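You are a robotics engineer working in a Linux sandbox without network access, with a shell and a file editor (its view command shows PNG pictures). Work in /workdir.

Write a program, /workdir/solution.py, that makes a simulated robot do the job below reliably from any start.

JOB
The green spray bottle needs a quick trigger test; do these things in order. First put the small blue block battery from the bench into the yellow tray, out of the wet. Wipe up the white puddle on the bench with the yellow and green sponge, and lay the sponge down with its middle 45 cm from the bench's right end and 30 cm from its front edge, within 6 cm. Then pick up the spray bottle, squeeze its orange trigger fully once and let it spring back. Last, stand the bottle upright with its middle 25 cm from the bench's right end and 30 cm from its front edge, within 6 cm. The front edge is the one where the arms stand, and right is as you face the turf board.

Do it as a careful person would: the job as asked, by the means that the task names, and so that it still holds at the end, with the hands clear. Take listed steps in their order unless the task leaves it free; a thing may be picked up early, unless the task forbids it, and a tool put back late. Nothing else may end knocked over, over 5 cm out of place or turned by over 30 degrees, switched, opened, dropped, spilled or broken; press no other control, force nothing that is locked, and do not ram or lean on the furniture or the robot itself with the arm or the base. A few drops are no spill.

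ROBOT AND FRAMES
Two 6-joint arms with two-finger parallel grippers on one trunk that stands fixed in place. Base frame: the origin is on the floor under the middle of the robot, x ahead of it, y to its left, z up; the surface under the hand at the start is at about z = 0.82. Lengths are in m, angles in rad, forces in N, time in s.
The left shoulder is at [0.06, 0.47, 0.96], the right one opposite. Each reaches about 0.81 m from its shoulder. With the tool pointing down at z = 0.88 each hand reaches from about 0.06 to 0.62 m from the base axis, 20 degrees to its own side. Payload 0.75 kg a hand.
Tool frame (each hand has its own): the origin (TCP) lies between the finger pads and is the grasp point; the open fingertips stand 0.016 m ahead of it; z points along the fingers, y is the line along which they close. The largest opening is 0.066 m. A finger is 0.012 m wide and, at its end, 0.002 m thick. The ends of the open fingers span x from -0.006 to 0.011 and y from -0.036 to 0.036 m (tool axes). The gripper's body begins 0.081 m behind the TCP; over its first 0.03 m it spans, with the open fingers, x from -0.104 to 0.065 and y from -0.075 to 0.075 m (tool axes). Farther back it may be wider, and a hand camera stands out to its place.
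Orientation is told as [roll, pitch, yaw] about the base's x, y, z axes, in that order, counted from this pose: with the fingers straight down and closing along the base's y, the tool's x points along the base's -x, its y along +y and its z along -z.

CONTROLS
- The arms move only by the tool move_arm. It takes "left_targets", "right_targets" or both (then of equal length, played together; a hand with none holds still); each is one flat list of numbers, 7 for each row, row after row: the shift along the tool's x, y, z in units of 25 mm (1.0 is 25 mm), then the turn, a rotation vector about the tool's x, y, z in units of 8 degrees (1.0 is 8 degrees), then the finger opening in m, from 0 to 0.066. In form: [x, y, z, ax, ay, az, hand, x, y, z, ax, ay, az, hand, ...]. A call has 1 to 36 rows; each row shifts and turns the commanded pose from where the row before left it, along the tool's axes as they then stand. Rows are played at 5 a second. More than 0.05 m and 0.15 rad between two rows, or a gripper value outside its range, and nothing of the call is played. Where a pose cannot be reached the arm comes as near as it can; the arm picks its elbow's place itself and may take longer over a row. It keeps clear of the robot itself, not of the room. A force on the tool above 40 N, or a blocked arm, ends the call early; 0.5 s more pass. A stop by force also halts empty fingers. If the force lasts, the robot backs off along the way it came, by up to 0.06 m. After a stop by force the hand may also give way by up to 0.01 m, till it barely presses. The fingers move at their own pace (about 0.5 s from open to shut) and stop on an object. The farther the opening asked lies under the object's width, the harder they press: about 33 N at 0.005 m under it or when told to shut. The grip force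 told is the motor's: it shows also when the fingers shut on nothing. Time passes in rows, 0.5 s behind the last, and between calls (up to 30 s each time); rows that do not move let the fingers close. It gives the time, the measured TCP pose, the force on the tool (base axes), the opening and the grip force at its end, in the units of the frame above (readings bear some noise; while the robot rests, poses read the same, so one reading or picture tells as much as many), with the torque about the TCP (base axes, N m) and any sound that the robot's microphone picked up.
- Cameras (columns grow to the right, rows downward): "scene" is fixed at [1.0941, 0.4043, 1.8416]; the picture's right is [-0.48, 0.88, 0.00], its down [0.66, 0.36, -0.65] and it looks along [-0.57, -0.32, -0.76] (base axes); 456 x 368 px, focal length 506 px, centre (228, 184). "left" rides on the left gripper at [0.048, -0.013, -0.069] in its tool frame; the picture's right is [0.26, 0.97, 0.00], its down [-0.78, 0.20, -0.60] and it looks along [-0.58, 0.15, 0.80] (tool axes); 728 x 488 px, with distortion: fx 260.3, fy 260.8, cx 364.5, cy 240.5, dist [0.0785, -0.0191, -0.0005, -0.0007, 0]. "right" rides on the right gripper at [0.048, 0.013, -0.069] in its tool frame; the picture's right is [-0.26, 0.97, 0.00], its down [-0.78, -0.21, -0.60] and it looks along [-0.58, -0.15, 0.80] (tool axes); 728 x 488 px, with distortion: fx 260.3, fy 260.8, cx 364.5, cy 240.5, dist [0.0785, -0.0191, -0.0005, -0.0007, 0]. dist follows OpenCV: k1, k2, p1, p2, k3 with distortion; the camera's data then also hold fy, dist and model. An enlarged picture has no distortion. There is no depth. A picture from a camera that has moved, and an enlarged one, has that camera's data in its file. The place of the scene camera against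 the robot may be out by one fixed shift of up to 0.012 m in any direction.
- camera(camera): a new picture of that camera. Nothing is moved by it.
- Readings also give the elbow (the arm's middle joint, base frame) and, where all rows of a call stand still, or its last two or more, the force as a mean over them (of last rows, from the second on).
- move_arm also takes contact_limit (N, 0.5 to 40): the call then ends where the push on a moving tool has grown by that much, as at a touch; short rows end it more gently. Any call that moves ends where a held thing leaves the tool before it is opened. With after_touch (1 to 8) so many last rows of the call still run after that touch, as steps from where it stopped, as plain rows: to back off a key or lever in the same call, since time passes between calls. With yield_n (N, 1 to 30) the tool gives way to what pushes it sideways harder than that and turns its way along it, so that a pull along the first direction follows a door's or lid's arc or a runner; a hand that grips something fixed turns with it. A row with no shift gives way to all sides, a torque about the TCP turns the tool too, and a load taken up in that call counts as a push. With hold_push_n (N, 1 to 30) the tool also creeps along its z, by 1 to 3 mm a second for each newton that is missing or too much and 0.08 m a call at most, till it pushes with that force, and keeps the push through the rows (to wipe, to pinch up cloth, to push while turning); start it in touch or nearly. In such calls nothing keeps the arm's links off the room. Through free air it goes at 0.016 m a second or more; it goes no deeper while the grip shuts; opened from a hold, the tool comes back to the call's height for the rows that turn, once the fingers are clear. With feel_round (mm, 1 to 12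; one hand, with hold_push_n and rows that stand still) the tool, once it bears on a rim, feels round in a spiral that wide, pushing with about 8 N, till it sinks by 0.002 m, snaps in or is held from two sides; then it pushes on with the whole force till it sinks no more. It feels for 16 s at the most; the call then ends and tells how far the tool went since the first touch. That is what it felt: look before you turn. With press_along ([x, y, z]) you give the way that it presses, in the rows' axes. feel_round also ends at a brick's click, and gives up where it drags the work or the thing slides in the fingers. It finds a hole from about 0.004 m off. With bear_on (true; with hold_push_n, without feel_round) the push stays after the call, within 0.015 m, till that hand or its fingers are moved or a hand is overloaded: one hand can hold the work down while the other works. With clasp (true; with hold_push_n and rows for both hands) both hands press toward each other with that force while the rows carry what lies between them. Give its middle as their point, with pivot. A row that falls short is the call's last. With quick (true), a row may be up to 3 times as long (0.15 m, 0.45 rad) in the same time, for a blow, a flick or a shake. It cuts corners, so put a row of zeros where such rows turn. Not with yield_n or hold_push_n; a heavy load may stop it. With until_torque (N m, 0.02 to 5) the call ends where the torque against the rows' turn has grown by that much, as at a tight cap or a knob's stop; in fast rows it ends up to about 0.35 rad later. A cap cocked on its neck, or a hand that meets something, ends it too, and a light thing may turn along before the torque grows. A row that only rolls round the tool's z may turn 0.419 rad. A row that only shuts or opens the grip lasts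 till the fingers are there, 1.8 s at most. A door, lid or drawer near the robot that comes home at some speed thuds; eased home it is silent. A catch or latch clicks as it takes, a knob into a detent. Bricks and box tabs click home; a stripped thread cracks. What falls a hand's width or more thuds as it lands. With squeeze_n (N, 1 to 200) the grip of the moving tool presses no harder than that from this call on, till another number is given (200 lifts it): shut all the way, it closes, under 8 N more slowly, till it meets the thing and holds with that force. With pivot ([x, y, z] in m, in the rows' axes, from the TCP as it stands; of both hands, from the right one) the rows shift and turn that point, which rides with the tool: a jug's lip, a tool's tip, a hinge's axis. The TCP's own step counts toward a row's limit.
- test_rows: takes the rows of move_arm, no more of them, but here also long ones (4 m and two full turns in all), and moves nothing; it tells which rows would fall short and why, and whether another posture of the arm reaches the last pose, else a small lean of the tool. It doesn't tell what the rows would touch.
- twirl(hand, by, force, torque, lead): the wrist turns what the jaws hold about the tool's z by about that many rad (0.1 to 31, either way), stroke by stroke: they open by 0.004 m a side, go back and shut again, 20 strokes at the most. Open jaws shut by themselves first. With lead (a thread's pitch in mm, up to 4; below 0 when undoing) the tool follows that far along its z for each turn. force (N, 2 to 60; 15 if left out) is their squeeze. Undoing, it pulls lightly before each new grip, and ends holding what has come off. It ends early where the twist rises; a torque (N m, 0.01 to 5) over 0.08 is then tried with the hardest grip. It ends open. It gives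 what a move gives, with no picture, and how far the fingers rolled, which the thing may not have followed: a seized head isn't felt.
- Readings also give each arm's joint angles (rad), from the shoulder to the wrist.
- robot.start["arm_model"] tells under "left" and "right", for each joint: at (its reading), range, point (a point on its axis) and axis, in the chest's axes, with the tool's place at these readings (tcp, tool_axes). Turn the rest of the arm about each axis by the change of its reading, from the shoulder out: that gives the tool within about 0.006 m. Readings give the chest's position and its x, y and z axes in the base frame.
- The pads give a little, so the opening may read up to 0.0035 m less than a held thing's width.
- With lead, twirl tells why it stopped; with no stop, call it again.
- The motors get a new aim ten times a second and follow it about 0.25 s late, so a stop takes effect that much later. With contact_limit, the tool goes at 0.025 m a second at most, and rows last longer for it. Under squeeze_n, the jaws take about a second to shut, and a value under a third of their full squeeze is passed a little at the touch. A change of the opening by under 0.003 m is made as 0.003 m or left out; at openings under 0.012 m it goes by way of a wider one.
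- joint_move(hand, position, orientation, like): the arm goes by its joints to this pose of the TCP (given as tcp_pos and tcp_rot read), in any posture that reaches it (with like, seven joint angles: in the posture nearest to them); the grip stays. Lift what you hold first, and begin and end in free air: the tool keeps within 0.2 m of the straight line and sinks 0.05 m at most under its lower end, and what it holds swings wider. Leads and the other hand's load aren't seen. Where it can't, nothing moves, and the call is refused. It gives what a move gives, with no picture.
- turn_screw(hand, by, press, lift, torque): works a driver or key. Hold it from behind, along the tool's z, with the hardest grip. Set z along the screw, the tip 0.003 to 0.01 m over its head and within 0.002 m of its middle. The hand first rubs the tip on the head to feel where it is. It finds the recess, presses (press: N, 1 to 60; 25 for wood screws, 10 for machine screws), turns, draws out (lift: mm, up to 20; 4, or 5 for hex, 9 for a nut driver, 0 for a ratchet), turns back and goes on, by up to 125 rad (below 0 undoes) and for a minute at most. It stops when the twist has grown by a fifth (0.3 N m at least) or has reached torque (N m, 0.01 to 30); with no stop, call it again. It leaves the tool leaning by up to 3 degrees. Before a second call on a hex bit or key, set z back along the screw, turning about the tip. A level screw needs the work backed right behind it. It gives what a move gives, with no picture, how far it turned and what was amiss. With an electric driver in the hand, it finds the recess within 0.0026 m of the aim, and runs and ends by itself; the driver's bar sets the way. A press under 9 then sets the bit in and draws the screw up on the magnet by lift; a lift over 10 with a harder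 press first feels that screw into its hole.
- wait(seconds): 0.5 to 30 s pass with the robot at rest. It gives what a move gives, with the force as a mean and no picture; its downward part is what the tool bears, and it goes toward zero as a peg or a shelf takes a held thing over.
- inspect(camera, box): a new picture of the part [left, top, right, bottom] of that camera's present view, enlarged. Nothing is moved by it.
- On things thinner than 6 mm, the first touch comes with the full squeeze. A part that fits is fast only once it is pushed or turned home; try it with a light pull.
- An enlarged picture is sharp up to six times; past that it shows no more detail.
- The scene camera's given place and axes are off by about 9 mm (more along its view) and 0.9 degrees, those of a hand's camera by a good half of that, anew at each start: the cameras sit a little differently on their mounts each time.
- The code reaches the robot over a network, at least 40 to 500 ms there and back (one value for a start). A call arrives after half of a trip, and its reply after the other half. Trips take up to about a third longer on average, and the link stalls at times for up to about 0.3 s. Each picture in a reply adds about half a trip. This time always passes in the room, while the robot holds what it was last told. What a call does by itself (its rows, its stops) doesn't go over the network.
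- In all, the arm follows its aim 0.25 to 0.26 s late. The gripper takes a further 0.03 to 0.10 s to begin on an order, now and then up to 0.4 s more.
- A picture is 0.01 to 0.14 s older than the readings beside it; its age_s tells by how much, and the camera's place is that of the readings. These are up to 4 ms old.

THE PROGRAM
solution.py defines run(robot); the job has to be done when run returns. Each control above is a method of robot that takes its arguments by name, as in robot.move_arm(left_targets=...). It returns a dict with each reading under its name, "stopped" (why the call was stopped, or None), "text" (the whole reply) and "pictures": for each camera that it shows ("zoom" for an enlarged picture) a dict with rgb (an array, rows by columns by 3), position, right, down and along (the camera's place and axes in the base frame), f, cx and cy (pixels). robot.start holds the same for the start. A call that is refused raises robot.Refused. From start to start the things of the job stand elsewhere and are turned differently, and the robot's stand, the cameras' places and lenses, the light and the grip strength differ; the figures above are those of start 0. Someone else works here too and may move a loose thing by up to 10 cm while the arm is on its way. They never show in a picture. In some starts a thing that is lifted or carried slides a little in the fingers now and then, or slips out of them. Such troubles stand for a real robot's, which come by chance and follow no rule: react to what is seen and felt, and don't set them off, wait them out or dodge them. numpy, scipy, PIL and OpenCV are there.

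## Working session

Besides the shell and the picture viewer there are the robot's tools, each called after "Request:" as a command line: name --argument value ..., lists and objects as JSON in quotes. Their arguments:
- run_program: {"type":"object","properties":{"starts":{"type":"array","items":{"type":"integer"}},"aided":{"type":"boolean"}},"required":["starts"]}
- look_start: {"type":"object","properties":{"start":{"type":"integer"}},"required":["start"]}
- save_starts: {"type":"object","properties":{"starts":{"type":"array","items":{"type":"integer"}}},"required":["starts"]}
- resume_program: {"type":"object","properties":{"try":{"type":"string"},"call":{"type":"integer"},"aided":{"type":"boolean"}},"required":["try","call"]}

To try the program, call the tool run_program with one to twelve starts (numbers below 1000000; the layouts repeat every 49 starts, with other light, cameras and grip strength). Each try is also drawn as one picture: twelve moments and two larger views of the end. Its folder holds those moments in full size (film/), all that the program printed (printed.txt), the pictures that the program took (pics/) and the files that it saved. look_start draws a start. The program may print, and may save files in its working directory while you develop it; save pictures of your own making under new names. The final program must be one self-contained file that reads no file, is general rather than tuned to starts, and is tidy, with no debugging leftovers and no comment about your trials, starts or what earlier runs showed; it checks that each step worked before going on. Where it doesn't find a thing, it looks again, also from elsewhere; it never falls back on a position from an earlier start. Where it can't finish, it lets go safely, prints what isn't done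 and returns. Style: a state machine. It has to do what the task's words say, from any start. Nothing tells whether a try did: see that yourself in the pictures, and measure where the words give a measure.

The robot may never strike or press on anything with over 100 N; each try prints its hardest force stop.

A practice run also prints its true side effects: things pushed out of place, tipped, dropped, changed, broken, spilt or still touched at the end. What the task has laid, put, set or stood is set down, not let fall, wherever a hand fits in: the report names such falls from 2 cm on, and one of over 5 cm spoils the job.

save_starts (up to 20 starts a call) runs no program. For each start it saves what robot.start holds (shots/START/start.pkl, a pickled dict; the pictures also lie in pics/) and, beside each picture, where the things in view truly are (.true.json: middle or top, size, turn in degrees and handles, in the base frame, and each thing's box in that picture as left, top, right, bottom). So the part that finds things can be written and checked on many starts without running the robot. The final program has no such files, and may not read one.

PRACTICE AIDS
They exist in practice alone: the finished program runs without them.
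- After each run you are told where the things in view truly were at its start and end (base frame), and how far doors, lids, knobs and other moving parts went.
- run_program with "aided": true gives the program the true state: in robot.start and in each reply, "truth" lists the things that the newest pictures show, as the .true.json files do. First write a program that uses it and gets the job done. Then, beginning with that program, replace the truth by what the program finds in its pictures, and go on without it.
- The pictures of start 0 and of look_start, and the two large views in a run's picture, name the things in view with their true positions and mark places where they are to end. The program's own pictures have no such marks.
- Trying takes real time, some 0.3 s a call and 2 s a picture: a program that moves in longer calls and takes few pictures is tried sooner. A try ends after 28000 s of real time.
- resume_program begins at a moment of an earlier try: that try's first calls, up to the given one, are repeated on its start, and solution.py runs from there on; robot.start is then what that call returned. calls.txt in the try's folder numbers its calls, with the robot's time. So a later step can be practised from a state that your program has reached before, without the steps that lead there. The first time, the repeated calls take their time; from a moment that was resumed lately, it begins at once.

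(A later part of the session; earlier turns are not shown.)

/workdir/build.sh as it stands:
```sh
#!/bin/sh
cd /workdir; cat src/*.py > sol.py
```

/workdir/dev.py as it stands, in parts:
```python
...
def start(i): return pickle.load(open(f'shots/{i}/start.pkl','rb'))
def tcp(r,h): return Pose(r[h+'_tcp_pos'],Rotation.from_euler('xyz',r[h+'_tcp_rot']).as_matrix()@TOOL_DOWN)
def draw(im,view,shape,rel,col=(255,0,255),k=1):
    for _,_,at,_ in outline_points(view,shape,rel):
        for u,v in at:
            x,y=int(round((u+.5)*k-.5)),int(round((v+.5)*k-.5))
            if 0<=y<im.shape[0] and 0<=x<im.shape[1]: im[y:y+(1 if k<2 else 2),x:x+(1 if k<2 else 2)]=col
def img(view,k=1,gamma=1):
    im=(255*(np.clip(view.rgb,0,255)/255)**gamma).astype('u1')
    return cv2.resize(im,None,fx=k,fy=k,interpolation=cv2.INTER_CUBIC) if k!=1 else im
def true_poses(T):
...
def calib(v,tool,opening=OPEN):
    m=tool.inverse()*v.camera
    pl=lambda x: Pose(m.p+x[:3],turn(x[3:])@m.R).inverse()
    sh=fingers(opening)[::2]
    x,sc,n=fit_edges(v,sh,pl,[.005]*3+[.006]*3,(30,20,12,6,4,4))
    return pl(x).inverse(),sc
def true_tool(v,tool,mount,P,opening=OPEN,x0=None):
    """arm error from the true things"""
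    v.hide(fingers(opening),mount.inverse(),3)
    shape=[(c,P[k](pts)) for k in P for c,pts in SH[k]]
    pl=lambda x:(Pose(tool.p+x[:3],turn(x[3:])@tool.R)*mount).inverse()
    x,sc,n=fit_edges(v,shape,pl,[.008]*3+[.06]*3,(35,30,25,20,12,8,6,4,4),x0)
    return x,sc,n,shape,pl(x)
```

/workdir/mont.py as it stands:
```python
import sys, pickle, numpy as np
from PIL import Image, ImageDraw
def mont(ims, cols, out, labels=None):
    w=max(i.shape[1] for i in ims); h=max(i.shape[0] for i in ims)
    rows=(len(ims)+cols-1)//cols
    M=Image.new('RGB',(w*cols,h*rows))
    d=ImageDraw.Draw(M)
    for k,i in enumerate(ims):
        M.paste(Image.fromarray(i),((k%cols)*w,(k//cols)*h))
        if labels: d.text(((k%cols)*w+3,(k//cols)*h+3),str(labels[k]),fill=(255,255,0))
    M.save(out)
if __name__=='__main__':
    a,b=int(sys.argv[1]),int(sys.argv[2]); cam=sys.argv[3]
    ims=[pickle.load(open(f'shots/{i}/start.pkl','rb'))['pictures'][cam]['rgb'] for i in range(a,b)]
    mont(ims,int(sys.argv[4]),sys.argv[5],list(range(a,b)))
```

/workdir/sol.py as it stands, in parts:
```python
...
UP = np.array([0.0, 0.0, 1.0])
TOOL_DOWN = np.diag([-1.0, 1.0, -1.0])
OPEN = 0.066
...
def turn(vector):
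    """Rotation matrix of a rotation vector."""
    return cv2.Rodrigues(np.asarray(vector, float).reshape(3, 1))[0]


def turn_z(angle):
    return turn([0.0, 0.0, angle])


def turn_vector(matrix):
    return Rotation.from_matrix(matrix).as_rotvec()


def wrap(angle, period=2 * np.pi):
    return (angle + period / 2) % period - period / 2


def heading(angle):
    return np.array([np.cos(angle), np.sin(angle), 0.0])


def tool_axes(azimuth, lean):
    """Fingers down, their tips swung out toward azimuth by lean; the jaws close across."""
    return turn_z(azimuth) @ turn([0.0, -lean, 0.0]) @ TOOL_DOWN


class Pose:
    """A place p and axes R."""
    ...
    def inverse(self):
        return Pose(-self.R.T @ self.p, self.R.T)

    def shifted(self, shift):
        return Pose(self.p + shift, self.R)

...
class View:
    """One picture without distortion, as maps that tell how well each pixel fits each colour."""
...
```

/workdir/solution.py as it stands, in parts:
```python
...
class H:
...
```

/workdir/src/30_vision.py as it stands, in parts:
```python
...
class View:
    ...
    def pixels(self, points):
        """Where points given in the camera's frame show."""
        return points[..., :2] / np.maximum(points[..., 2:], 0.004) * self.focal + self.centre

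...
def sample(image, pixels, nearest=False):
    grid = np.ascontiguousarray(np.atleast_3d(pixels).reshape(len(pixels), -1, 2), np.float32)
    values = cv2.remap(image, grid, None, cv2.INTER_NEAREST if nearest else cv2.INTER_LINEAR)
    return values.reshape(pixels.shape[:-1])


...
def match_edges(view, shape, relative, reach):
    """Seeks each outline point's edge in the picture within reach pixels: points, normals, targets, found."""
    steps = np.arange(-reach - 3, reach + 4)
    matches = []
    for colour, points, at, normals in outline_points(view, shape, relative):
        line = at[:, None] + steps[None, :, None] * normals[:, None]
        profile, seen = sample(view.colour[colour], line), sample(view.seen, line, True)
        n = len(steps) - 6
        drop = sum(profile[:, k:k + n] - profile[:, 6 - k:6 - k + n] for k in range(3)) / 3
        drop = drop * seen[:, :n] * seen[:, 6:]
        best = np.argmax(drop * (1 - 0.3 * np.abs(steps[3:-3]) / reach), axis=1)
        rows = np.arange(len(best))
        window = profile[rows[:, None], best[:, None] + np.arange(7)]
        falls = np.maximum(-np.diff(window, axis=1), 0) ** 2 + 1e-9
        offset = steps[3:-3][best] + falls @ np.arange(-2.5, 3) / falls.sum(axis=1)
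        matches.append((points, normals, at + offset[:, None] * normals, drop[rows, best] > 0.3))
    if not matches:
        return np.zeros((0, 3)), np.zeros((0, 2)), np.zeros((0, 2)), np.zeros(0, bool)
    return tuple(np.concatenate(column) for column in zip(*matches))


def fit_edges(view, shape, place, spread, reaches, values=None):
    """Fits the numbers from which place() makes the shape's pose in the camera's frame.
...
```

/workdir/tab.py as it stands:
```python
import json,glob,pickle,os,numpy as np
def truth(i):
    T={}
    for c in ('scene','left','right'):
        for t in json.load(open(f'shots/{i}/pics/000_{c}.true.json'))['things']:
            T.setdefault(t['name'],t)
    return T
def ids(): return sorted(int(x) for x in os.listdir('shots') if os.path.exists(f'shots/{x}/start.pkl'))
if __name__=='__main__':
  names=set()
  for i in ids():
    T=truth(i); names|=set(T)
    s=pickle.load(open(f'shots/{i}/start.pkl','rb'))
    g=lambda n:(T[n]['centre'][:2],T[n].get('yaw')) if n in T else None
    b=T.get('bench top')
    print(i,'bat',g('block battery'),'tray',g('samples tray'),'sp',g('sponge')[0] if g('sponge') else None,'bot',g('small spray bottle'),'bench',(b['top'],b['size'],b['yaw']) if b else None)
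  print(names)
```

View /workdir/v/z.png

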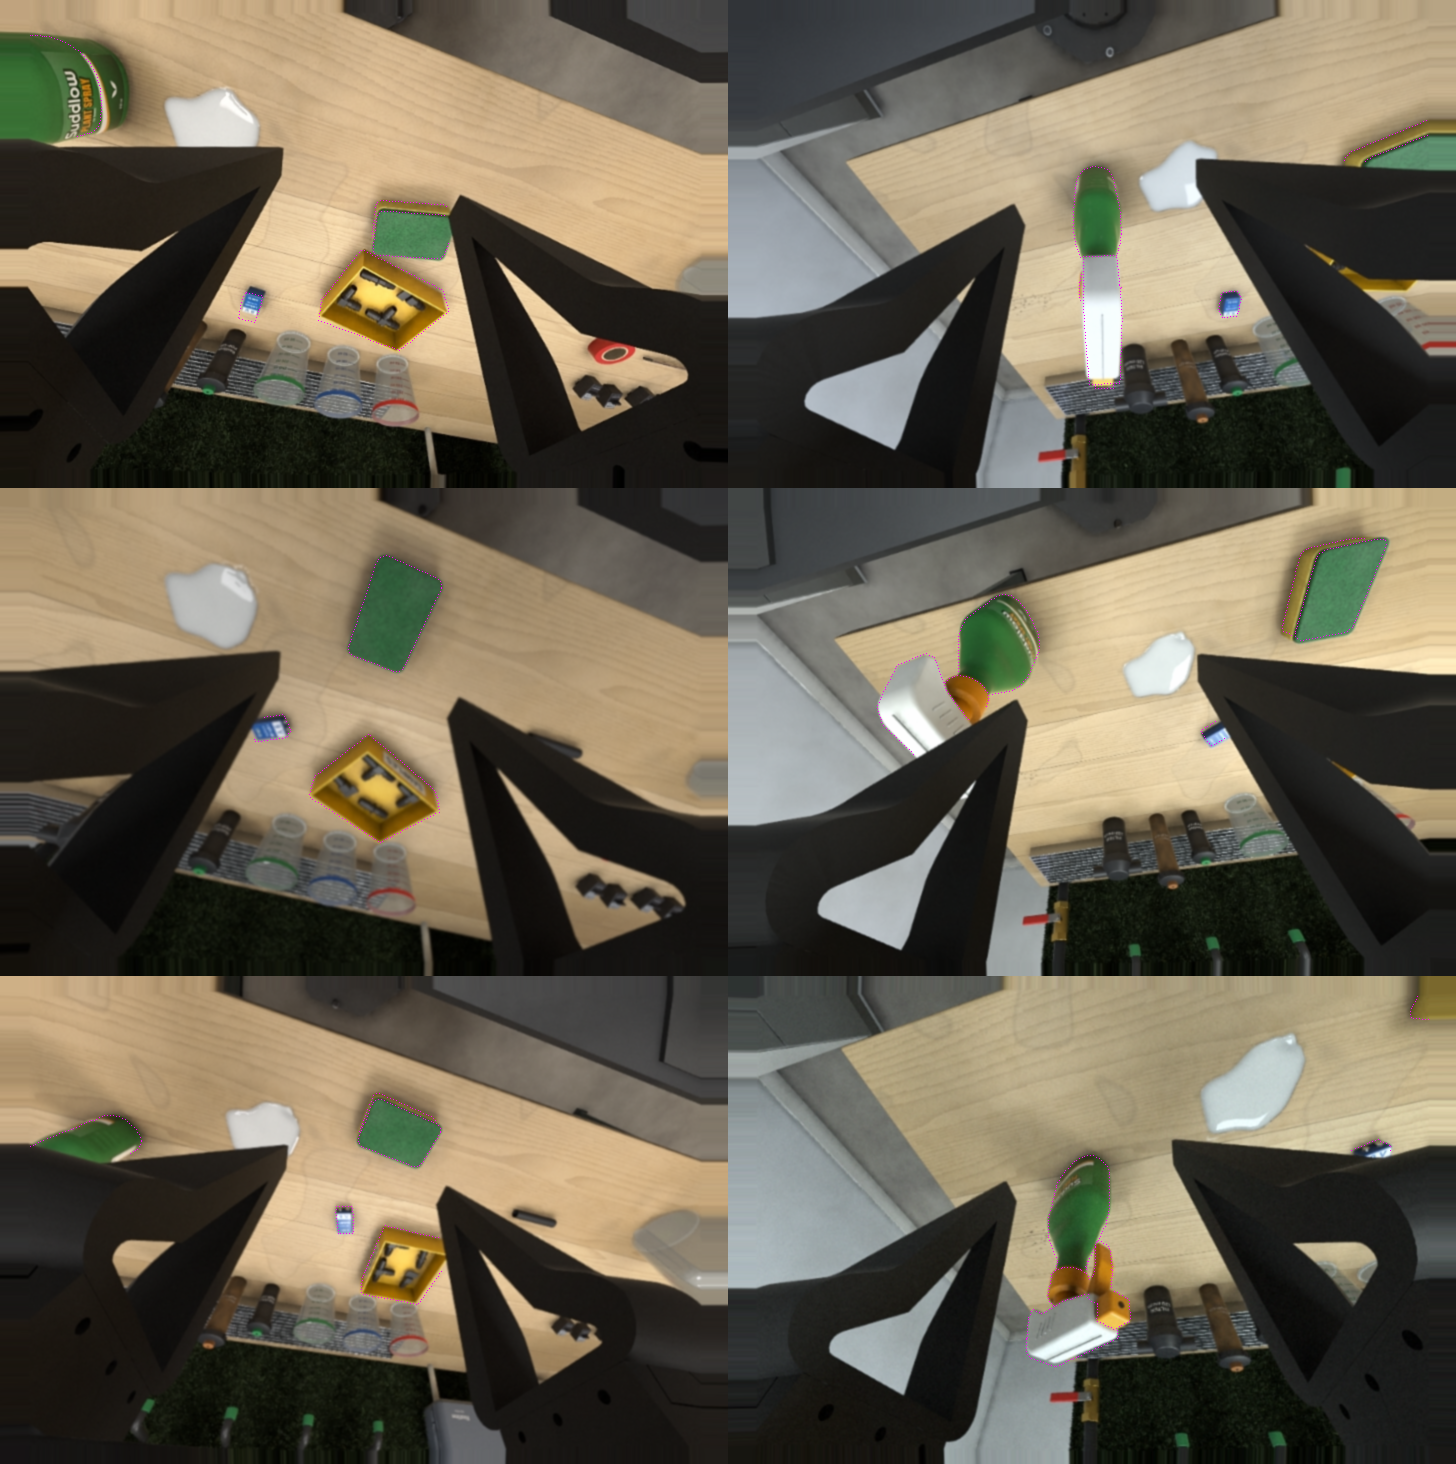

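```bash
cd /workdir; cat > src/40_arm.py <<'E'


# ---------------------------------------------------------------- arms

class Linkage:
    """The reach of one arm: where its elbow and wrist lie for a pose of the tool."""

    def __init__(self, model, chest):
        points = chest(model['point'])
        self.shoulder = points[1]
        self.upper = np.linalg.norm(points[3] - points[1])
        self.fore = np.linalg.norm(points[5] - points[3])
        self.hand = np.linalg.norm(chest(model['tcp']) - points[5])
        self.range = np.array(model['range'])

    def bearing(self, point):
        return float(np.arctan2(point[1] - self.shoulder[1], point[0] - self.shoulder[0]))

    def solve(self, pose):
        """Elbow, wrist, the stretch of the arm (1 is straight) and the wrist's twist, bend and roll."""
        y, z = pose.R[:, 1], pose.R[:, 2]
        wrist = pose.p - self.hand * z
        span = wrist - self.shoulder
        length = np.linalg.norm(span)
        out = heading(self.bearing(wrist))
        cosine = (self.upper ** 2 + length ** 2 - self.fore ** 2) / (2 * self.upper * length)
        rise = np.arctan2(span[2], span @ out) + np.arccos(np.clip(cosine, -1, 1))
        elbow = self.shoulder + self.upper * (np.cos(rise) * out + np.sin(rise) * UP)
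        forearm = (wrist - elbow) / np.linalg.norm(wrist - elbow)
        side = np.array([-out[1], out[0], 0.0])
        below = cross(side, forearm)
        sign = 1.0 if z @ below >= 0 else -1.0
        bend = sign * np.arccos(np.clip(z @ forearm, -1, 1))
        twist = np.arctan2(sign * (z @ side), sign * (z @ below))
        hinge = np.cos(twist) * side - np.sin(twist) * below
        roll = np.arctan2(cross(hinge, y) @ z, hinge @ y)
        return elbow, wrist, length / (self.upper + self.fore), twist, bend, roll

    def slack(self, pose):
        """How far the pose lies within reach, roughly in metres; below zero it is out of reach."""
        _, wrist, stretch, _, bend, roll = self.solve(pose)
        return min((0.985 - stretch) * (self.upper + self.fore),
                   np.linalg.norm((wrist - self.shoulder)[:2]) - 0.12,
                   0.2 * (self.range[5, 1] - 0.04 - bend), 0.2 * (bend - self.range[5, 0] - 0.04),
                   0.2 * (self.range[6, 1] - 0.06 - abs(roll)))

    def between(self, start, end):
        """The way from one pose to another as a function of 0..1; the wrist turns the way its range allows."""
        def azimuth(pose):
            return np.arctan2(-pose.R[0, 1], pose.R[1, 1])

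        swing = wrap(azimuth(end) - azimuth(start))
        rolled = self.solve(end)[5] - self.solve(start)[5]
        if abs(rolled + swing - wrap(self.bearing(end.p) - self.bearing(start.p))) > np.pi:
            swing -= np.sign(swing) * 2 * np.pi
        rest = turn_vector((turn_z(swing) @ start.R).T @ end.R)
        angle = abs(swing) + np.linalg.norm(rest)
        return (lambda share: Pose(start.p + share * (end.p - start.p),
                                   turn_z(share * swing) @ start.R @ turn(share * rest))), angle


class Hand:
    """One hand: what it was told, what it reads, and by how much it truly lies off its readings."""

    def __init__(self, robot, side):
        self.robot, self.side = robot, side
        chest = Pose(robot.start['chest position'], np.array(robot.start['chest axes']).T)
        self.linkage = Linkage(robot.start['arm_model'][side], chest)
        self.reply = robot.start
        self.aim = self.read
        self.opening = OPEN
        self.mount = self.read.inverse() * View(robot.start['pictures'][side]).camera
        self.tilt = np.zeros(3)
        self.offset = np.zeros(3)
        self.wood = None

    @property
    def read(self):
        rot = Rotation.from_euler('xyz', self.reply[self.side + '_tcp_rot']).as_matrix()
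        return Pose(self.reply[self.side + '_tcp_pos'], rot @ TOOL_DOWN)

    @property
    def width(self):
        return float(self.reply[self.side + '_grip_width'])

    @property
    def pose(self):
        """The best guess at the tool's true pose."""
        read = self.read
        return Pose(read.p + self.offset, turn(self.tilt) @ read.R)

    def as_read(self, pose):
        return Pose(pose.p - self.offset, turn(-self.tilt) @ pose.R)

    def play(self, aims, **options):
        """Plays one row for each aim; tells why the arm stopped early, if it did."""
        for first in range(0, len(aims), 36):
            rows = []
            for aim in aims[first:first + 36]:
                step = self.aim.inverse() * aim
                rows += [*(step.p / 0.025), *(turn_vector(step.R) / np.radians(8)), self.opening]
                self.aim = aim
            self.reply = self.robot.move_arm(**{self.side + '_targets': [float(x) for x in rows]}, **options)
            if self.reply['stopped']:
                self.aim = self.read
                return self.reply['stopped']
        return None

    def steps(self, start, end, pace):
        way, angle = self.linkage.between(start, end)
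        count = max(1, int(np.ceil(max(np.linalg.norm(end.p - start.p) / pace, angle / min(0.13, 8 * pace)))))
        return [way((k + 1) / count) for k in range(count)]

    def move(self, *poses, pace=0.035, **options):
        """Goes through the poses; pace is the length of a row."""
        aims = [self.aim]
        for pose in poses:
            aims += self.steps(aims[-1], self.as_read(pose), pace)
        return self.play(aims[1:], **options)

    def grip(self, opening, **options):
        self.opening = float(np.clip(opening, 0.0, OPEN))
        return self.play([self.aim] * 2, **options)
E
python3 - <<'E'
s=open('/workdir/src/10_geometry.py').read()
s=s.replace('''def heading(''','''def cross(a, b):
    return np.array([a[1] * b[2] - a[2] * b[1], a[2] * b[0] - a[0] * b[2], a[0] * b[1] - a[1] * b[0]])


def heading(''')
open('/workdir/src/10_geometry.py','w').write(s)
E
./build.sh
cat > body.py <<'E'

import pickle
def run(robot):
    L=Hand(robot,'left'); R=Hand(robot,'right'); log=[]
    T={t['name']:t for t in robot.start['truth']}
    def shot(H,tag):
        r=robot.camera(camera=H.side); log.append((tag,H.side,dict(r),H.aim.p,H.aim.R))
        e=H.linkage.solve(H.read); q=r[H.side+'_joint angles']
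        open('log.txt','a').write(f"{tag} {H.side} {H.linkage.slack(H.aim):.3f} {np.round(e[2:],2)} {q} elbow {np.round(e[0]-r[H.side+'_elbow'],3)} err {np.round((H.read.p-H.aim.p)*1000,1)} {H.reply['stopped']} {'reach' in H.reply['text']}\n")
    def P(x,y,z,az,lean): return Pose([x,y,z],tool_axes(np.radians(az),np.radians(lean)))
    R.move(R.read.shifted([0,0,max(0,1.12-R.read.p[2])]),P(.25,-.45,1.12,0,10))
    tr=np.array(T['samples tray']['centre']); sp=np.array(T['sponge']['centre']); m=(tr+sp)/2
    L.move(L.read.shifted([0,0,.04]))
    for az,lean,back,z in [(0,0,.04,1.0),(-45,0,.04,1.0),(-100,0,.04,1.0),(-160,0,0.04,1.0),(45,0,.04,1.0),(100,0,.04,1.0),(0,0,.04,1.0),(0,30,.12,.98),(-45,30,.12,.98),(0,-20,-.02,1.0),(0,0,.06,1.1),(0,0,.0,.93)]:
        c=m-back*heading(np.radians(az)); L.move(P(c[0],c[1],z,az,lean)); shot(L,f'p{az},{lean},{z}')
    L.move(P(.33,.42,.93,0,0))
    for w in (.066,.045,.025,0.0):
        L.grip(w); L.grip(w); shot(L,f'w{w}')
    L.grip(.066); L.move(P(.25,.5,1.1,0,0))
    b=np.array(T['small spray bottle']['centre'])
    for az,lean,back,z in [(45,0,.05,1.1),(0,0,.05,1.1),(100,0,.05,1.1),(160,0,.05,1.1),(-60,0,.05,1.1),(45,0,.05,1.1),(45,30,.1,1.1),(45,40,.15,1.1)]:
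        c=b-back*heading(np.radians(az)); R.move(P(c[0],c[1],z,az,lean)); shot(R,f'p{az},{lean},{z}')
    pickle.dump(log,open('log.pkl','wb'))
E
cat sol.py body.py > solution.py
```

```text
(no output)
```

Request:
run_program --starts '[4,11]' --aided true

```text
start 4: the program crashed; ended at 6 s after 4 calls; force stops 0; side effects: sponge was laid on the spill, not wiped over it; picture: runs/006_start4/film.png
truly, at the start (base frame, m): block battery middle [0.509, 0.033, 0.828], turned 29.0 degrees; samples tray middle [0.566, 0.203, 0.84], turned -117.0 degrees; sponge middle [0.325, 0.137, 0.836]; bench top top [0.615, 0.32, 0.82], turned -90.0 degrees; small spray bottle trigger middle [0.322, -0.219, 1.0], turned to -0.0 degrees (shut 0.0, open 20.0); small spray bottle middle [0.291, -0.223, 0.932], turned -173.0 degrees; barbed tee middle [0.533, 0.189, 0.831], turned -117.0 degrees; barbed end stop middle [0.574, 0.155, 0.831], turned -127.0 degrees; barbed elbow middle [0.563, 0.247, 0.831], turned -117.0 degrees; pipe offcut middle [0.406, 0.4, 0.828], turned -90.0 degrees; barbed joiner middle [0.608, 0.215, 0.831], turned -109.0 degrees; catch cup middle [0.721, 0.09, 0.868], turned -90.0 degrees
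truly, at the end (base frame, m): block battery middle [0.509, 0.033, 0.828], turned 29.0 degrees; samples tray middle [0.566, 0.203, 0.84], turned -117.0 degrees; sponge middle [0.325, 0.137, 0.836]; bench top top [0.615, 0.32, 0.82], turned -90.0 degrees; small spray bottle trigger middle [0.322, -0.219, 1.0], turned to -0.0 degrees (shut 0.0, open 20.0); small spray bottle middle [0.291, -0.223, 0.932], turned -173.0 degrees; barbed tee middle [0.533, 0.189, 0.831], turned -117.0 degrees; barbed end stop middle [0.574, 0.155, 0.831], turned -127.0 degrees; barbed elbow middle [0.563, 0.247, 0.831], turned -117.0 degrees; barbed joiner middle [0.608, 0.215, 0.831], turned -109.0 degrees; pipe offcut middle [0.406, 0.4, 0.828], turned -90.0 degrees; catch cup middle [0.721, 0.09, 0.868], turned -90.0 degrees; catch cup middle [0.731, 0.19, 0.868], turned -90.0 degrees; catch cup middle [0.726, 0.29, 0.868], turned -90.0 degrees; sprinkler cap with the green nozzle middle [0.736, -0.015, 0.911], turned -90.0 degrees; sprinkler riser with the green nozzle middle [0.736, -0.015, 0.882], slid to -0.0 (shut 0.0, open 0.045)
truly, parts that move: small spray bottle trigger turns from 0 (shut) to 20 (open) degrees: -0 at the start, -0 to -0 on the way, -0 at the end; sprinkler riser with the green nozzle slides from 0 (shut) to 45 (open) mm: -0 at the start, -0 to -0 on the way, -0 at the end
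Traceback (most recent call last):
  File "solution.py", line 507, in run
    c=m-back*heading(np.radians(az)); L.move(P(c[0],c[1],z,az,lean)); shot(L,f'p{az},{lean},{z}')
                                                                      ~~~~^^^^^^^^^^^^^^^^^^^^^^^
  File "solution.py", line 500, in shot
    e=H.linkage.solve(H.read); q=r[H.side+'_joint angles']
                                 ~^^^^^^^^^^^^^^^^^^^^^^^^
KeyError: 'left_joint angles'

start 11: the program crashed; ended at 7 s after 4 calls; force stops 0; side effects: sponge was laid on the spill, not wiped over it; picture: runs/006_start11/film.png
truly, at the start (base frame, m): block battery middle [0.61, 0.119, 0.828], turned -144.0 degrees; samples tray middle [0.557, 0.285, 0.84], turned -40.0 degrees; sponge middle [0.283, 0.164, 0.836]; bench top top [0.615, 0.37, 0.82], turned -90.0 degrees; small spray bottle trigger middle [0.29, -0.117, 1.0], turned to -0.0 degrees (shut 0.0, open 20.0); small spray bottle middle [0.288, -0.086, 0.932], turned 93.0 degrees; barbed elbow middle [0.513, 0.292, 0.831], turned -40.0 degrees; sprinkler cap with the brown nozzle middle [0.718, -0.035, 0.946], turned -90.0 degrees; filter head middle [0.713, -0.13, 0.917], turned -90.0 degrees; barbed tee middle [0.564, 0.249, 0.831], turned -40.0 degrees; sprinkler riser with the brown nozzle middle [0.718, -0.035, 0.9], slid to -0.0 (shut 0.0, open 0.08); tall pop-up sprinkler middle [0.718, -0.035, 0.88], turned -90.0 degrees; pipe offcut middle [0.393, 0.45, 0.828], turned -90.0 degrees; sprinkler cap with the green nozzle middle [0.723, 0.035, 0.911], turned -90.0 degrees; barbed joiner middle [0.554, 0.329, 0.831], turned -32.0 degrees; filter bowl middle [0.713, -0.13, 0.861], turned -90.0 degrees
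truly, at the end (base frame, m): block battery middle [0.61, 0.119, 0.828], turned -144.0 degrees; samples tray middle [0.557, 0.285, 0.84], turned -40.0 degrees; sponge middle [0.283, 0.164, 0.836]; bench top top [0.615, 0.37, 0.82], turned -90.0 degrees; small spray bottle trigger middle [0.29, -0.117, 1.0], turned to -0.0 degrees (shut 0.0, open 20.0); small spray bottle middle [0.288, -0.086, 0.932], turned 93.0 degrees; barbed elbow middle [0.513, 0.292, 0.831], turned -40.0 degrees; barbed tee middle [0.564, 0.249, 0.831], turned -40.0 degrees; barbed joiner middle [0.554, 0.329, 0.831], turned -32.0 degrees; pipe offcut middle [0.393, 0.45, 0.828], turned -90.0 degrees; barbed end stop middle [0.606, 0.283, 0.831], turned -50.0 degrees; catch cup middle [0.718, 0.24, 0.868], turned -90.0 degrees; catch cup middle [0.708, 0.14, 0.868], turned -90.0 degrees; catch cup middle [0.713, 0.34, 0.868], turned -90.0 degrees; sprinkler cap with the green nozzle middle [0.723, 0.035, 0.911], turned -90.0 degrees; sprinkler riser with the green nozzle middle [0.723, 0.035, 0.882], slid to -0.0 (shut 0.0, open 0.045)
truly, parts that move: small spray bottle trigger turns from 0 (shut) to 20 (open) degrees: -0 at the start, -0 to -0 on the way, -0 at the end; sprinkler riser with the brown nozzle slides from 0 (shut) to 80 (open) mm: -0 at the start, -0 to -0 on the way, -0 at the end; sprinkler riser with the green nozzle slides from 0 (shut) to 45 (open) mm: -0 at the start, -0 to -0 on the way, -0 at the end
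Traceback (most recent call last):
  File "solution.py", line 507, in run
    c=m-back*heading(np.radians(az)); L.move(P(c[0],c[1],z,az,lean)); shot(L,f'p{az},{lean},{z}')
                                                                      ~~~~^^^^^^^^^^^^^^^^^^^^^^^
  File "solution.py", line 500, in shot
    e=H.linkage.solve(H.read); q=r[H.side+'_joint angles']
                                 ~^^^^^^^^^^^^^^^^^^^^^^^^
KeyError: 'left_joint angles'
```

```bash
cd /workdir; python3 - <<'E'
s=open('body.py').read()
s=s.replace("r=robot.camera(camera=H.side); log","r={**H.reply,**robot.camera(camera=H.side)}; log")
open('body.py','w').write(s)
E
cat sol.py body.py > solution.py
```

```text
(no output)
```

Request:
run_program --starts '[4,11]' --aided true

```text
start 4: the program ran to its end; ended at 84 s after 57 calls; force stops 0; side effects: sponge was laid on the spill, not wiped over it; picture: runs/007_start4/film.png
truly, at the start (base frame, m): block battery middle [0.509, 0.033, 0.828], turned 29.0 degrees; samples tray middle [0.566, 0.203, 0.84], turned -117.0 degrees; sponge middle [0.325, 0.137, 0.836]; bench top top [0.615, 0.32, 0.82], turned -90.0 degrees; small spray bottle trigger middle [0.322, -0.219, 1.0], turned to -0.0 degrees (shut 0.0, open 20.0); small spray bottle middle [0.291, -0.223, 0.932], turned -173.0 degrees; barbed tee middle [0.533, 0.189, 0.831], turned -117.0 degrees; barbed end stop middle [0.574, 0.155, 0.831], turned -127.0 degrees; barbed elbow middle [0.563, 0.247, 0.831], turned -117.0 degrees; pipe offcut middle [0.406, 0.4, 0.828], turned -90.0 degrees; barbed joiner middle [0.608, 0.215, 0.831], turned -109.0 degrees; catch cup middle [0.721, 0.09, 0.868], turned -90.0 degrees
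truly, at the end (base frame, m): block battery middle [0.509, 0.033, 0.828], turned 29.0 degrees; samples tray middle [0.566, 0.203, 0.84], turned -117.0 degrees; sponge middle [0.325, 0.137, 0.836]; small spray bottle trigger middle [0.322, -0.219, 1.0], turned to -0.0 degrees (shut 0.0, open 20.0); small spray bottle middle [0.291, -0.223, 0.932], turned -173.0 degrees; measuring jug middle [0.36, 0.635, 0.892], turned -90.0 degrees; pipe offcut middle [0.406, 0.4, 0.828], turned -90.0 degrees; insulating tape middle [0.545, 0.635, 0.829], turned -90.0 degrees
truly, parts that move: small spray bottle trigger turns from 0 (shut) to 20 (open) degrees: -0 at the start, -0 to -0 on the way, -0 at the end; sprinkler riser with the green nozzle slides from 0 (shut) to 45 (open) mm: -0 at the start, -0 to -0 on the way, -0 at the end

start 11: the program ran to its end; ended at 81 s after 57 calls; force stops 0; side effects: sponge was laid on the spill, not wiped over it; picture: runs/007_start11/film.png
truly, at the start (base frame, m): block battery middle [0.61, 0.119, 0.828], turned -144.0 degrees; samples tray middle [0.557, 0.285, 0.84], turned -40.0 degrees; sponge middle [0.283, 0.164, 0.836]; bench top top [0.615, 0.37, 0.82], turned -90.0 degrees; small spray bottle trigger middle [0.29, -0.117, 1.0], turned to -0.0 degrees (shut 0.0, open 20.0); small spray bottle middle [0.288, -0.086, 0.932], turned 93.0 degrees; barbed elbow middle [0.513, 0.292, 0.831], turned -40.0 degrees; sprinkler cap with the brown nozzle middle [0.718, -0.035, 0.946], turned -90.0 degrees; filter head middle [0.713, -0.13, 0.917], turned -90.0 degrees; barbed tee middle [0.564, 0.249, 0.831], turned -40.0 degrees; sprinkler riser with the brown nozzle middle [0.718, -0.035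, 0.9], slid to -0.0 (shut 0.0, open 0.08); tall pop-up sprinkler middle [0.718, -0.035, 0.88], turned -90.0 degrees; pipe offcut middle [0.393, 0.45, 0.828], turned -90.0 degrees; sprinkler cap with the green nozzle middle [0.723, 0.035, 0.911], turned -90.0 degrees; barbed joiner middle [0.554, 0.329, 0.831], turned -32.0 degrees; filter bowl middle [0.713, -0.13, 0.861], turned -90.0 degrees
truly, at the end (base frame, m): block battery middle [0.61, 0.119, 0.828], turned -144.0 degrees; samples tray middle [0.557, 0.285, 0.84], turned -40.0 degrees; sponge middle [0.283, 0.164, 0.836]; bench top top [0.615, 0.37, 0.82], turned -90.0 degrees; small spray bottle trigger middle [0.29, -0.117, 1.0], turned to -0.0 degrees (shut 0.0, open 20.0); small spray bottle middle [0.288, -0.086, 0.932], turned 93.0 degrees; pipe offcut middle [0.393, 0.45, 0.828], turned -90.0 degrees; measuring jug middle [0.36, 0.685, 0.892], turned -90.0 degrees; barbed elbow middle [0.513, 0.292, 0.831], turned -40.0 degrees; barbed joiner middle [0.554, 0.329, 0.831], turned -32.0 degrees; insulating tape middle [0.545, 0.685, 0.829], turned -90.0 degrees
truly, parts that move: small spray bottle trigger turns from 0 (shut) to 20 (open) degrees: -0 at the start, -0 to -0 on the way, -0 at the end; sprinkler riser with the brown nozzle slides from 0 (shut) to 80 (open) mm: -0 at the start, -0 to -0 on the way, -0 at the end; sprinkler riser with the green nozzle slides from 0 (shut) to 45 (open) mm: -0 at the start, -0 to -0 on the way, -0 at the end
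```

```bash
cd /workdir; cut -c1-170 runs/007_start4/log.txt | sed -n '1,6p;17,24p'; cat > t8.py <<'E'
from dev import *
for run in ('007_start4','007_start11'):
    log=pickle.load(open(f'runs/{run}/log.pkl','rb')); i=int(run.split('start')[1]); P=true_poses(truth(i)); s=start(i)
    M={h:calib(View(s['pictures'][h]),tcp(s,h))[0] for h in ('left','right')}
    print(run,M['left'].p,M['right'].p)
    for tag,h,r,ap,aR in log:
        v=View(r['pictures'][h]); tool=tcp(r,h); w=r[h+'_grip_width']
        m,sc0=calib(v,tool,w)
        if tag[0]=='w': print(tag,w,'mount',((m.p-M[h].p)*1000).round(1),round(sc0,2)); continue
        best=None
        for k in range(7):
            x0=np.zeros(6)
            if k: x0[3+(k-1)//2]=.06*(-1)**k
            v=View(r['pictures'][h]); o=true_tool(v,tool,M[h],P,w,x0)
            if best is None or o[2]>best[2]: best=o
        x,sc,n,_,_=best
        print(f'{tag:14}',h[0],(x[:3]*1000).round(1),'base',np.degrees(x[3:]).round(1),'tool',np.degrees(tool.R.T@x[3:]).round(1),round(sc,2),n,'dm',((m.p-M[h].p)*1000).round(1))
E
python3 t8.py
```

```text
p0,0,1.0 left 0.080 [ 0.86 -0.    1.51 -0.72] [0.714, 0.337, 0.0, 1.283, 0.002, 1.506, 0.716] elbow [ 0.  0. -0.] err [ 1.  -0.1  9.3] None False
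p-45,0,1.0 left 0.088 [ 0.84 -0.01  1.48  0.13] [0.648, 0.337, 0.0, 1.339, 0.007, 1.482, -0.134] elbow [-0.     0.001 -0.   ] err [ 1.5 -1.  -7.2] None False
p-100,0,1.0 left 0.068 [ 0.87 -0.01  1.52  1.16] [0.585, 0.386, 0.0, 1.225, 0.007, 1.525, -1.157] elbow [-0.  0. -0.] err [-2.5  0.4  3.4] None False
p-160,0,1.0 left 0.033 [ 0.93 -0.01  1.64  2.2 ] [0.588, 0.56, 0.0, 0.937, 0.007, 1.635, -2.197] elbow [0. 0. 0.] err [0.7 1.6 4.1] None False
p45,0,1.0 left 0.056 [ 0.9  -0.01  1.56 -1.51] [0.737, 0.487, 0.0, 1.117, 0.007, 1.566, 1.513] elbow [-0.     0.001  0.001] err [  3.2   0.2 -12.3] None False
p100,0,1.0 left 0.025 [ 0.94 -0.    1.66 -2.45] [0.714, 0.6, 0.0, 0.874, 0.005, 1.662, 2.452] elbow [ 0. -0. -0.] err [-1.1 -0.6  3. ] None False
p45,0,1.1 right 0.095 [0.73 0.01 1.68 0.04] [0.817, -0.25, 0.0, 1.7, 0.005, 1.682, 0.044] elbow [0.    0.    0.001] err [-2.4 -4.3  1.8] None False
p0,0,1.1 right 0.095 [0.75 0.   1.68 0.94] [0.937, -0.183, 0.0, 1.639, 0.003, 1.686, 0.935] elbow [ 0.  0. -0.] err [-2.6 -3.2  0.7] None False
p100,0,1.1 right 0.095 [ 0.76  0.01  1.69 -1.06] [0.682, -0.162, 0.0, 1.614, 0.005, 1.686, -1.058] elbow [ 0. -0. -0.] err [-0.5 -2.2  1.3] None False
p160,0,1.1 right 0.091 [ 0.81  0.01  1.7  -2.1 ] [0.688, -0.002, 0.0, 1.438, 0.007, 1.702, -2.098] elbow [0.001 0.    0.   ] err [-3.3 -2.   1.1] None False
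p-60,0,1.1 right 0.091 [0.81 0.01 1.71 1.99] [0.948, -0.005, 0.0, 1.443, 0.005, 1.705, 1.986] elbow [-0.  0.  0.] err [ 0.2 -1.2  0.3] None False
p45,0,1.1 right 0.095 [0.74 0.   1.68 0.05] [0.827, -0.213, 0.0, 1.681, 0.002, 1.682, 0.049] elbow [-0.  0. -0.] err [ 1.6  3.3 -3.3] None False
p45,30,1.1 right 0.019 [ 0.57 -0.03  1.22  0.07] [0.852, -0.724, 0.0, 2.128, -0.026, 1.225, 0.066] elbow [ 0.001 -0.    -0.   ] err [1.4 1.  0.5] None False
p45,40,1.1 right -0.059 [ 0.49 -0.1   1.17  0.15] [0.932, -1.03, 0.0, 2.304, -0.099, 1.169, 0.148] elbow [ 0.  0. -0.] err [ 2.3 -0.3  1.2] None False
007_start4 [ 0.0452 -0.0147 -0.0679] [ 0.0479  0.0081 -0.0679]
p0,0,1.0       l [-13.7  -6.2  -3.7] base [-4.2 -0.7  3.3] tool [ 4.1 -0.7 -3.4] 0.96 213 dm [-0.  -0.   0.1]
p-45,0,1.0     l [-11.3  -6.4   2.7] base [-4.1  0.2  3.9] tool [ 3.1 -2.8 -3.8] 0.96 285 dm [ 0.1  0.1 -0.3]
p-100,0,1.0    l [-3.1 -2.2  6.2] base [-4.6  2.1  3.2] tool [ 1.2 -4.9 -3.2] 0.91 496 dm [-0.3  0.3 -0.7]
p-160,0,1.0    l [ 0.2 -3.1  5.3] base [-3.9  2.3  2.5] tool [-2.8 -3.5 -2.6] 0.97 317 dm [-0.   0.3 -0.2]
p45,0,1.0      l [-11.4   0.3   3.2] base [-5.7  0.2  3.3] tool [ 3.9  4.2 -3.1] 0.78 264 dm [ 0.1 -0.2 -0.3]
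p100,0,1.0     l [-7.4  1.4  6.4] base [-5.7  0.9  2.4] tool [-1.9  5.4 -2.4] 0.96 226 dm [ 0.3  0.6 -0.9]
p0,0,1.0       l [-13.5  -5.4  -2.8] base [-4.2 -0.7  3.4] tool [ 4.3 -0.7 -3.3] 1.0 235 dm [-0.1 -0.2  0.3]
p0,30,0.98     l [-9.  -0.6 -9. ] base [-4.3  1.9  3.7] tool [ 2.   2.  -5.3] 0.96 240 dm [0.1 0.4 0. ]
p-45,30,0.98   l [-3.   2.7  8.2] base [-5.7  1.8  4.6] tool [ 2.4 -2.8 -6.6] 0.94 290 dm [ 0.5  0.4 -1.5]
p0,-20,1.0     l [ 3.8 -5.7 22.3] base [-5.5 -1.6  1.9] tool [ 5.8 -1.6  0.1] 0.93 218 dm [-0.6 -0.7  0.5]
p0,0,1.1       l [-10.9   0.7  -6. ] base [-1.6  6.2  2.7] tool [ 1.7  6.2 -2.7] 0.72 153 dm [-0.7 -1.5  0.4]
p0,0,0.93      l [-4.9 -2.5  4.4] base [-5.   1.5  4.1] tool [ 5.   1.4 -4.1] 0.95 199 dm [ 0.1  0.  -0.3]
w0.066 0.066 mount [-0.2 -0.1  0. ] 0.7
w0.045 0.045 mount [ 0.7 -0.5 -1.6] 0.63
w0.025 0.025 mount [ 3.1 -0.4 -5.9] 0.62
w0.0 0.0 mount [ 2.9 -0.6 -1.9] 0.26
p45,0,1.1      r [-5.4  3.9  3.6] base [ 1.1 -1.6  1.8] tool [ 0.3 -1.9 -1.8] 0.84 275 dm [ 0.1 -0.3 -0.8]
p0,0,1.1       r [-2.9  4.8  0.7] base [ 1.9 -0.6  1.1] tool [-1.9 -0.6 -1.1] 0.86 273 dm [ 0.1 -0.1 -0.2]
p100,0,1.1     r [-1.5  1.5  3.8] base [ 1.  -1.3  1.5] tool [ 1.5 -0.7 -1.5] 0.82 288 dm [ 0.3 -0.2 -1.4]
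p160,0,1.1     r [-0.2  4.1  1.7] base [ 1.2 -1.6  1.7] tool [ 1.6  1.  -1.8] 0.91 352 dm [ 2.2  0.4 -4.1]
p-60,0,1.1     r [-8.4 11.8  3.8] base [-0.2 -2.1  1.7] tool [-1.7 -1.2 -1.7] 0.87 220 dm [ 0.1 -0.1 -0.6]
p45,0,1.1      r [-5.3  3.3  3.9] base [ 1.2 -1.5  1.8] tool [ 0.2 -1.9 -1.8] 0.83 276 dm [ 0.2 -0.5 -0.8]
p45,30,1.1     r [-6.   2.7  5.1] base [ 0.9 -2.   1.4] tool [-0.  -2.  -1.6] 0.79 274 dm [ 0.3 -0.4 -0.5]
p45,40,1.1     r [-7.3  2.7  6. ] base [ 1.  -2.1  1.3] tool [-0.2 -2.2 -1.5] 0.83 275 dm [-0.1 -0.2  0.2]
007_start11 [ 0.0454 -0.0101 -0.0616] [ 0.0506  0.0104 -0.0698]
p0,0,1.0       l [-2.7  1.   0.4] base [-6.1  5.   3. ] tool [ 6.   5.  -3.1] 1.0 239 dm [ 0.6  0.3 -1.7]
p-45,0,1.0     l [-5.9 -4.1 -1.6] base [-5.5  4.7  3.3] tool [ 7.2 -0.6 -3.2] 0.87 296 dm [ 0.4  0.8 -1.7]
p-100,0,1.0    l [-3.6 -2.3 -0.3] base [-5.1  5.3  2.8] tool [ 4.3 -5.9 -2.8] 0.86 377 dm [ 0.7  0.1 -2.5]
p-160,0,1.0    l [-5.8 -0.2  1.6] base [-3.9  4.   2.6] tool [-2.3 -5.  -2.7] 0.82 186 dm [ 1.1  0.  -2.7]
p45,0,1.0      l [-1.8 -1.2 -1.6] base [-5.3  4.   3.6] tool [ 0.9  6.6 -3.4] 0.87 247 dm [ 0.2  0.3 -1.4]
p100,0,1.0     l [-12.7  -1.5  -3.8] base [-2.8  1.7  2.7] tool [-2.1  2.5 -2.7] 0.96 223 dm [ 2.3  0.7 -4.5]
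p0,0,1.0       l [-3.4  0.9  1.1] base [-6.1  5.   3.2] tool [ 6.1  5.  -3.1] 1.0 255 dm [ 1.1  0.6 -3.1]
p0,30,0.98     l [ -2.5   7.7 -10.6] base [-3.1  5.   4.9] tool [ 0.2  5.1 -5.7] 1.0 184 dm [ 2.   1.1 -5.3]
p-45,30,0.98   l [ 3.  -6.3  1.5] base [-6.3  3.6  4.2] tool [ 3.9 -2.  -7.2] 0.8 268 dm [-0.6 -0.   1.1]
p0,-20,1.0     l [-1.9  0.9  3.8] base [-6.1  4.4  2.1] tool [6.5 4.3 0. ] 0.9 268 dm [ 0.1  0.1 -0.8]
p0,0,1.1       l [-5.3 -0.4  0.7] base [-5.5  4.7  1.4] tool [ 5.5  4.7 -1.2] 0.86 214 dm [ 0.3  0.1 -0.8]
p0,0,0.93      l [-0.1 -1.7 -3. ] base [-5.6  4.4  4.3] tool [ 5.6  4.4 -4.4] 0.99 170 dm [-0.1  0.1  0.1]
w0.066 0.066 mount [ 0.3  0.2 -1. ] 0.57
w0.045 0.045 mount [ 1.5 -1.3 -2.3] 0.52
w0.025 0.025 mount [ 1.2 -2.9  0.8] 0.61
w0.0 0.0 mount [ 6.2 -4.8 -4. ] 0.31
p45,0,1.1      r [-0.9  6.5  2.9] base [-1.8 -3.9 -0.2] tool [ 4.  -1.6  0.2] 0.83 301 dm [ 0.  -0.3 -0.7]
p0,0,1.1       r [-2.   8.8  1.6] base [-1.7 -3.6 -0.9] tool [ 1.7 -3.6  0.8] 0.82 332 dm [-0.1  0.3 -0.1]
p100,0,1.1     r [3.1 3.8 3.8] base [-2.3 -4.3  0.4] tool [ 3.9  2.9 -0.4] 0.74 207 dm [-1.2 -1.8  1.9]
p160,0,1.1     r [3.2 6.6 1.7] base [-1.5 -3.7 -0.5] tool [-0.2  4.   0.4] 0.89 336 dm [ 0.1 -0.9 -1.3]
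p-60,0,1.1     r [-1.3  9.9  0.1] base [-0.9 -3.2 -1.5] tool [-2.3 -2.4  1.5] 0.82 186 dm [ 0.1 -0.1 -0.7]
p45,0,1.1      r [-0.5  4.8  2.5] base [-1.7 -4.  -0.3] tool [ 4.1 -1.6  0.4] 0.83 317 dm [ 0.   0.  -0.6]
p45,30,1.1     r [-4.4  5.7  5.9] base [-0.8 -4.3  0.3] tool [ 3.  -2.5 -2. ] 0.8 334 dm [ 0.7 -0.2 -1.5]
p45,40,1.1     r [-5.8  7.5  7.4] base [ 0.  -4.3  0.8] tool [ 1.8 -3.1 -2.6] 0.81 320 dm [-0.3 -0.2  0.6]
```

```bash
cd /workdir; python3 - <<'E'
s=open('/workdir/src/30_vision.py').read()
old=s[s.index("        rows = np.arange(len(best))"):s.index("    if not matches:")]
new='''        rough = at + steps[3:-3][best, None] * normals
        across = sample(view.rgb, rough[:, None] + np.arange(-3, 4)[None, :, None] * normals[:, None])
        contrast = (across[:, 0] - across[:, -1])[:, None]
        falls = np.maximum(-(np.diff(across, axis=1) * contrast).sum(axis=2), 0) ** 2 + 1e-9
        offset = falls @ np.arange(-2.5, 3) / falls.sum(axis=1)
        matches.append((points, normals, rough + offset[:, None] * normals, drop[np.arange(len(best)), best] > 0.3))
'''
s=s.replace(old,new).replace("return values.reshape(pixels.shape[:-1])","return values.reshape(pixels.shape[:-1] + image.shape[2:])")
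open('/workdir/src/30_vision.py','w').write(s)
E
./build.sh; cat > t6.py <<'E'
from dev import *
from scipy.optimize import least_squares
from scipy.sparse import lil_matrix
G=[]
def slim(v): v.colour={'dark':v.colour['dark']}; return v
for i in ids()[:50:2]:
    s=start(i)
    for h in ('left','right'):
        v=slim(View(s['pictures'][h])); v.seen[330:]=0; G.append([tcp(s,h).inverse()*v.camera,np.zeros(6),[(v,.066)]])
for run in ('007_start4','007_start11'):
    log=pickle.load(open(f'runs/{run}/log.pkl','rb'))
    vs=[(slim(View(r['pictures'][h])),r[h+'_grip_width'],tcp(r,h)) for tag,h,r,_,_ in log if tag[0]=='w' and tag!='w0.0']
    G.append([vs[0][2].inverse()*vs[0][0].camera,np.zeros(6),[x[:2] for x in vs]])
def place(m): return lambda x: Pose(m.p+x[:3],turn(x[3:])@m.R).inverse()
def blade(q):
    xa,xb,zt,y0,th,xi,xi2,yi,xo2,xo,yo=q
    return np.array([[xa,y0,zt],[xb,y0,zt],[xa,y0+th,zt],[xb,y0+th,zt],[xi,yi,-.035],[xi2,yi,-.035],[xo2,yo,-.035],[xo,yo,-.035]])
def shape(q,w): return [('dark',(blade(q)+[0,w/2,0])*[1,s,1]) for s in (1,-1)]
q=np.array([-.003,.0057,.018,.0005,.002,-.028,.022,.008,-.02,.016,.029]); q0=q.copy()
for it in range(4):
    E=[];sc=[]
    for g,(m,x,vs) in enumerate(G):
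        if it==0: G[g][1]=x=fit_edges(vs[0][0],shape(q,.066),place(m),[.004]*3+[.006]*3,(30,20,12,6,4))[0]
        for v,w in vs:
            pts,nr,tg,f=match_edges(v,shape(q,w),place(m)(x),12 if it==0 else 5); f&=pts[:,2]>-.025
            k=3 if len(vs)==1 else 1
            E.append((g,v,w,tg[f][::k],pts[f][::k,1]>0))
    def res(z):
        out=[]
        for g,v,w,tg,side in E:
            rel=place(G[g][0])(z[11+6*g:17+6*g])
            for sh,mk in zip(shape(z[:11],w),(side,~side)):
                P=v.pixels(rel(sh[1])); P=P[cv2.convexHull(P.astype('f4'),returnPoints=False)[:,0]]
                S=np.roll(P,-1,0)-P; N=S[:,::-1]*[1,-1]/np.linalg.norm(S,axis=1)[:,None]
                out.append(((tg[mk][:,None]-P)*N).sum(2).max(1))
        return np.concatenate(out+[(z[:11]-q0)/.004,z[11:]/np.tile([.004]*3+[.005]*3,len(G))])
    z=np.concatenate([q]+[g[1] for g in G]); n=len(res(z)); S=lil_matrix((n,len(z)),dtype=int); k=0
    for g,v,w,tg,side in E: S[k:k+len(tg),:11]=1; S[k:k+len(tg),11+6*g:17+6*g]=1; k+=len(tg)
    for j in range(len(z)): S[k+j,j]=1
    r=least_squares(lambda u:res(u-1),z+1,loss='soft_l1',x_scale=1e-3,diff_step=1e-6,jac_sparsity=S,max_nfev=25,xtol=1e-12); z=r.x-1; q=z[:11]
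    for g in range(len(G)): G[g][1]=z[11+6*g:17+6*g]
    print(it,q,np.median(np.abs(r.fun[:k])).round(2),z[11:].reshape(-1,6).mean(0),z[11:].reshape(-1,6).std(0))
ims=[]
for m,x,vs in G[-2:]:
    for v,w in vs:
        im=img(v,1,.6); draw(im,v,shape(q,w),place(m)(x)); ims.append(im[100:,60:680])
mont(ims,3,'v/z.png')
E
time python3 t6.py
```

```text
0 [-0.0025  0.0074  0.0175  0.0001  0.0018 -0.0215  0.0216  0.0054 -0.02    0.018   0.0251] 0.1 [ 0.0001 -0.0002  0.0005  0.001  -0.0007 -0.001 ] [0.0049 0.0027 0.0057 0.0043 0.0038 0.0063]
1 [-0.0025  0.0074  0.0176  0.0001  0.0018 -0.0212  0.0217  0.0052 -0.02    0.0181  0.0249] 0.09 [ 0.0001 -0.0002  0.0006  0.0011 -0.0003 -0.0009] [0.0049 0.0028 0.0057 0.0045 0.0039 0.0062]
2 [-0.0025  0.0074  0.0176  0.0001  0.0018 -0.0211  0.0217  0.0052 -0.02    0.0181  0.0249] 0.09 [ 0.0001 -0.0002  0.0006  0.0011 -0.0003 -0.0009] [0.0049 0.0028 0.0057 0.0045 0.0039 0.0062]
3 [-0.0025  0.0074  0.0176  0.0001  0.0018 -0.0211  0.0217  0.0052 -0.02    0.0181  0.0249] 0.09 [ 0.0001 -0.0002  0.0006  0.0011 -0.0003 -0.0009] [0.0049 0.0028 0.0057 0.0046 0.0038 0.0062]
real	0m11.223s
user	0m10.923s
sys	0m0.543s
```

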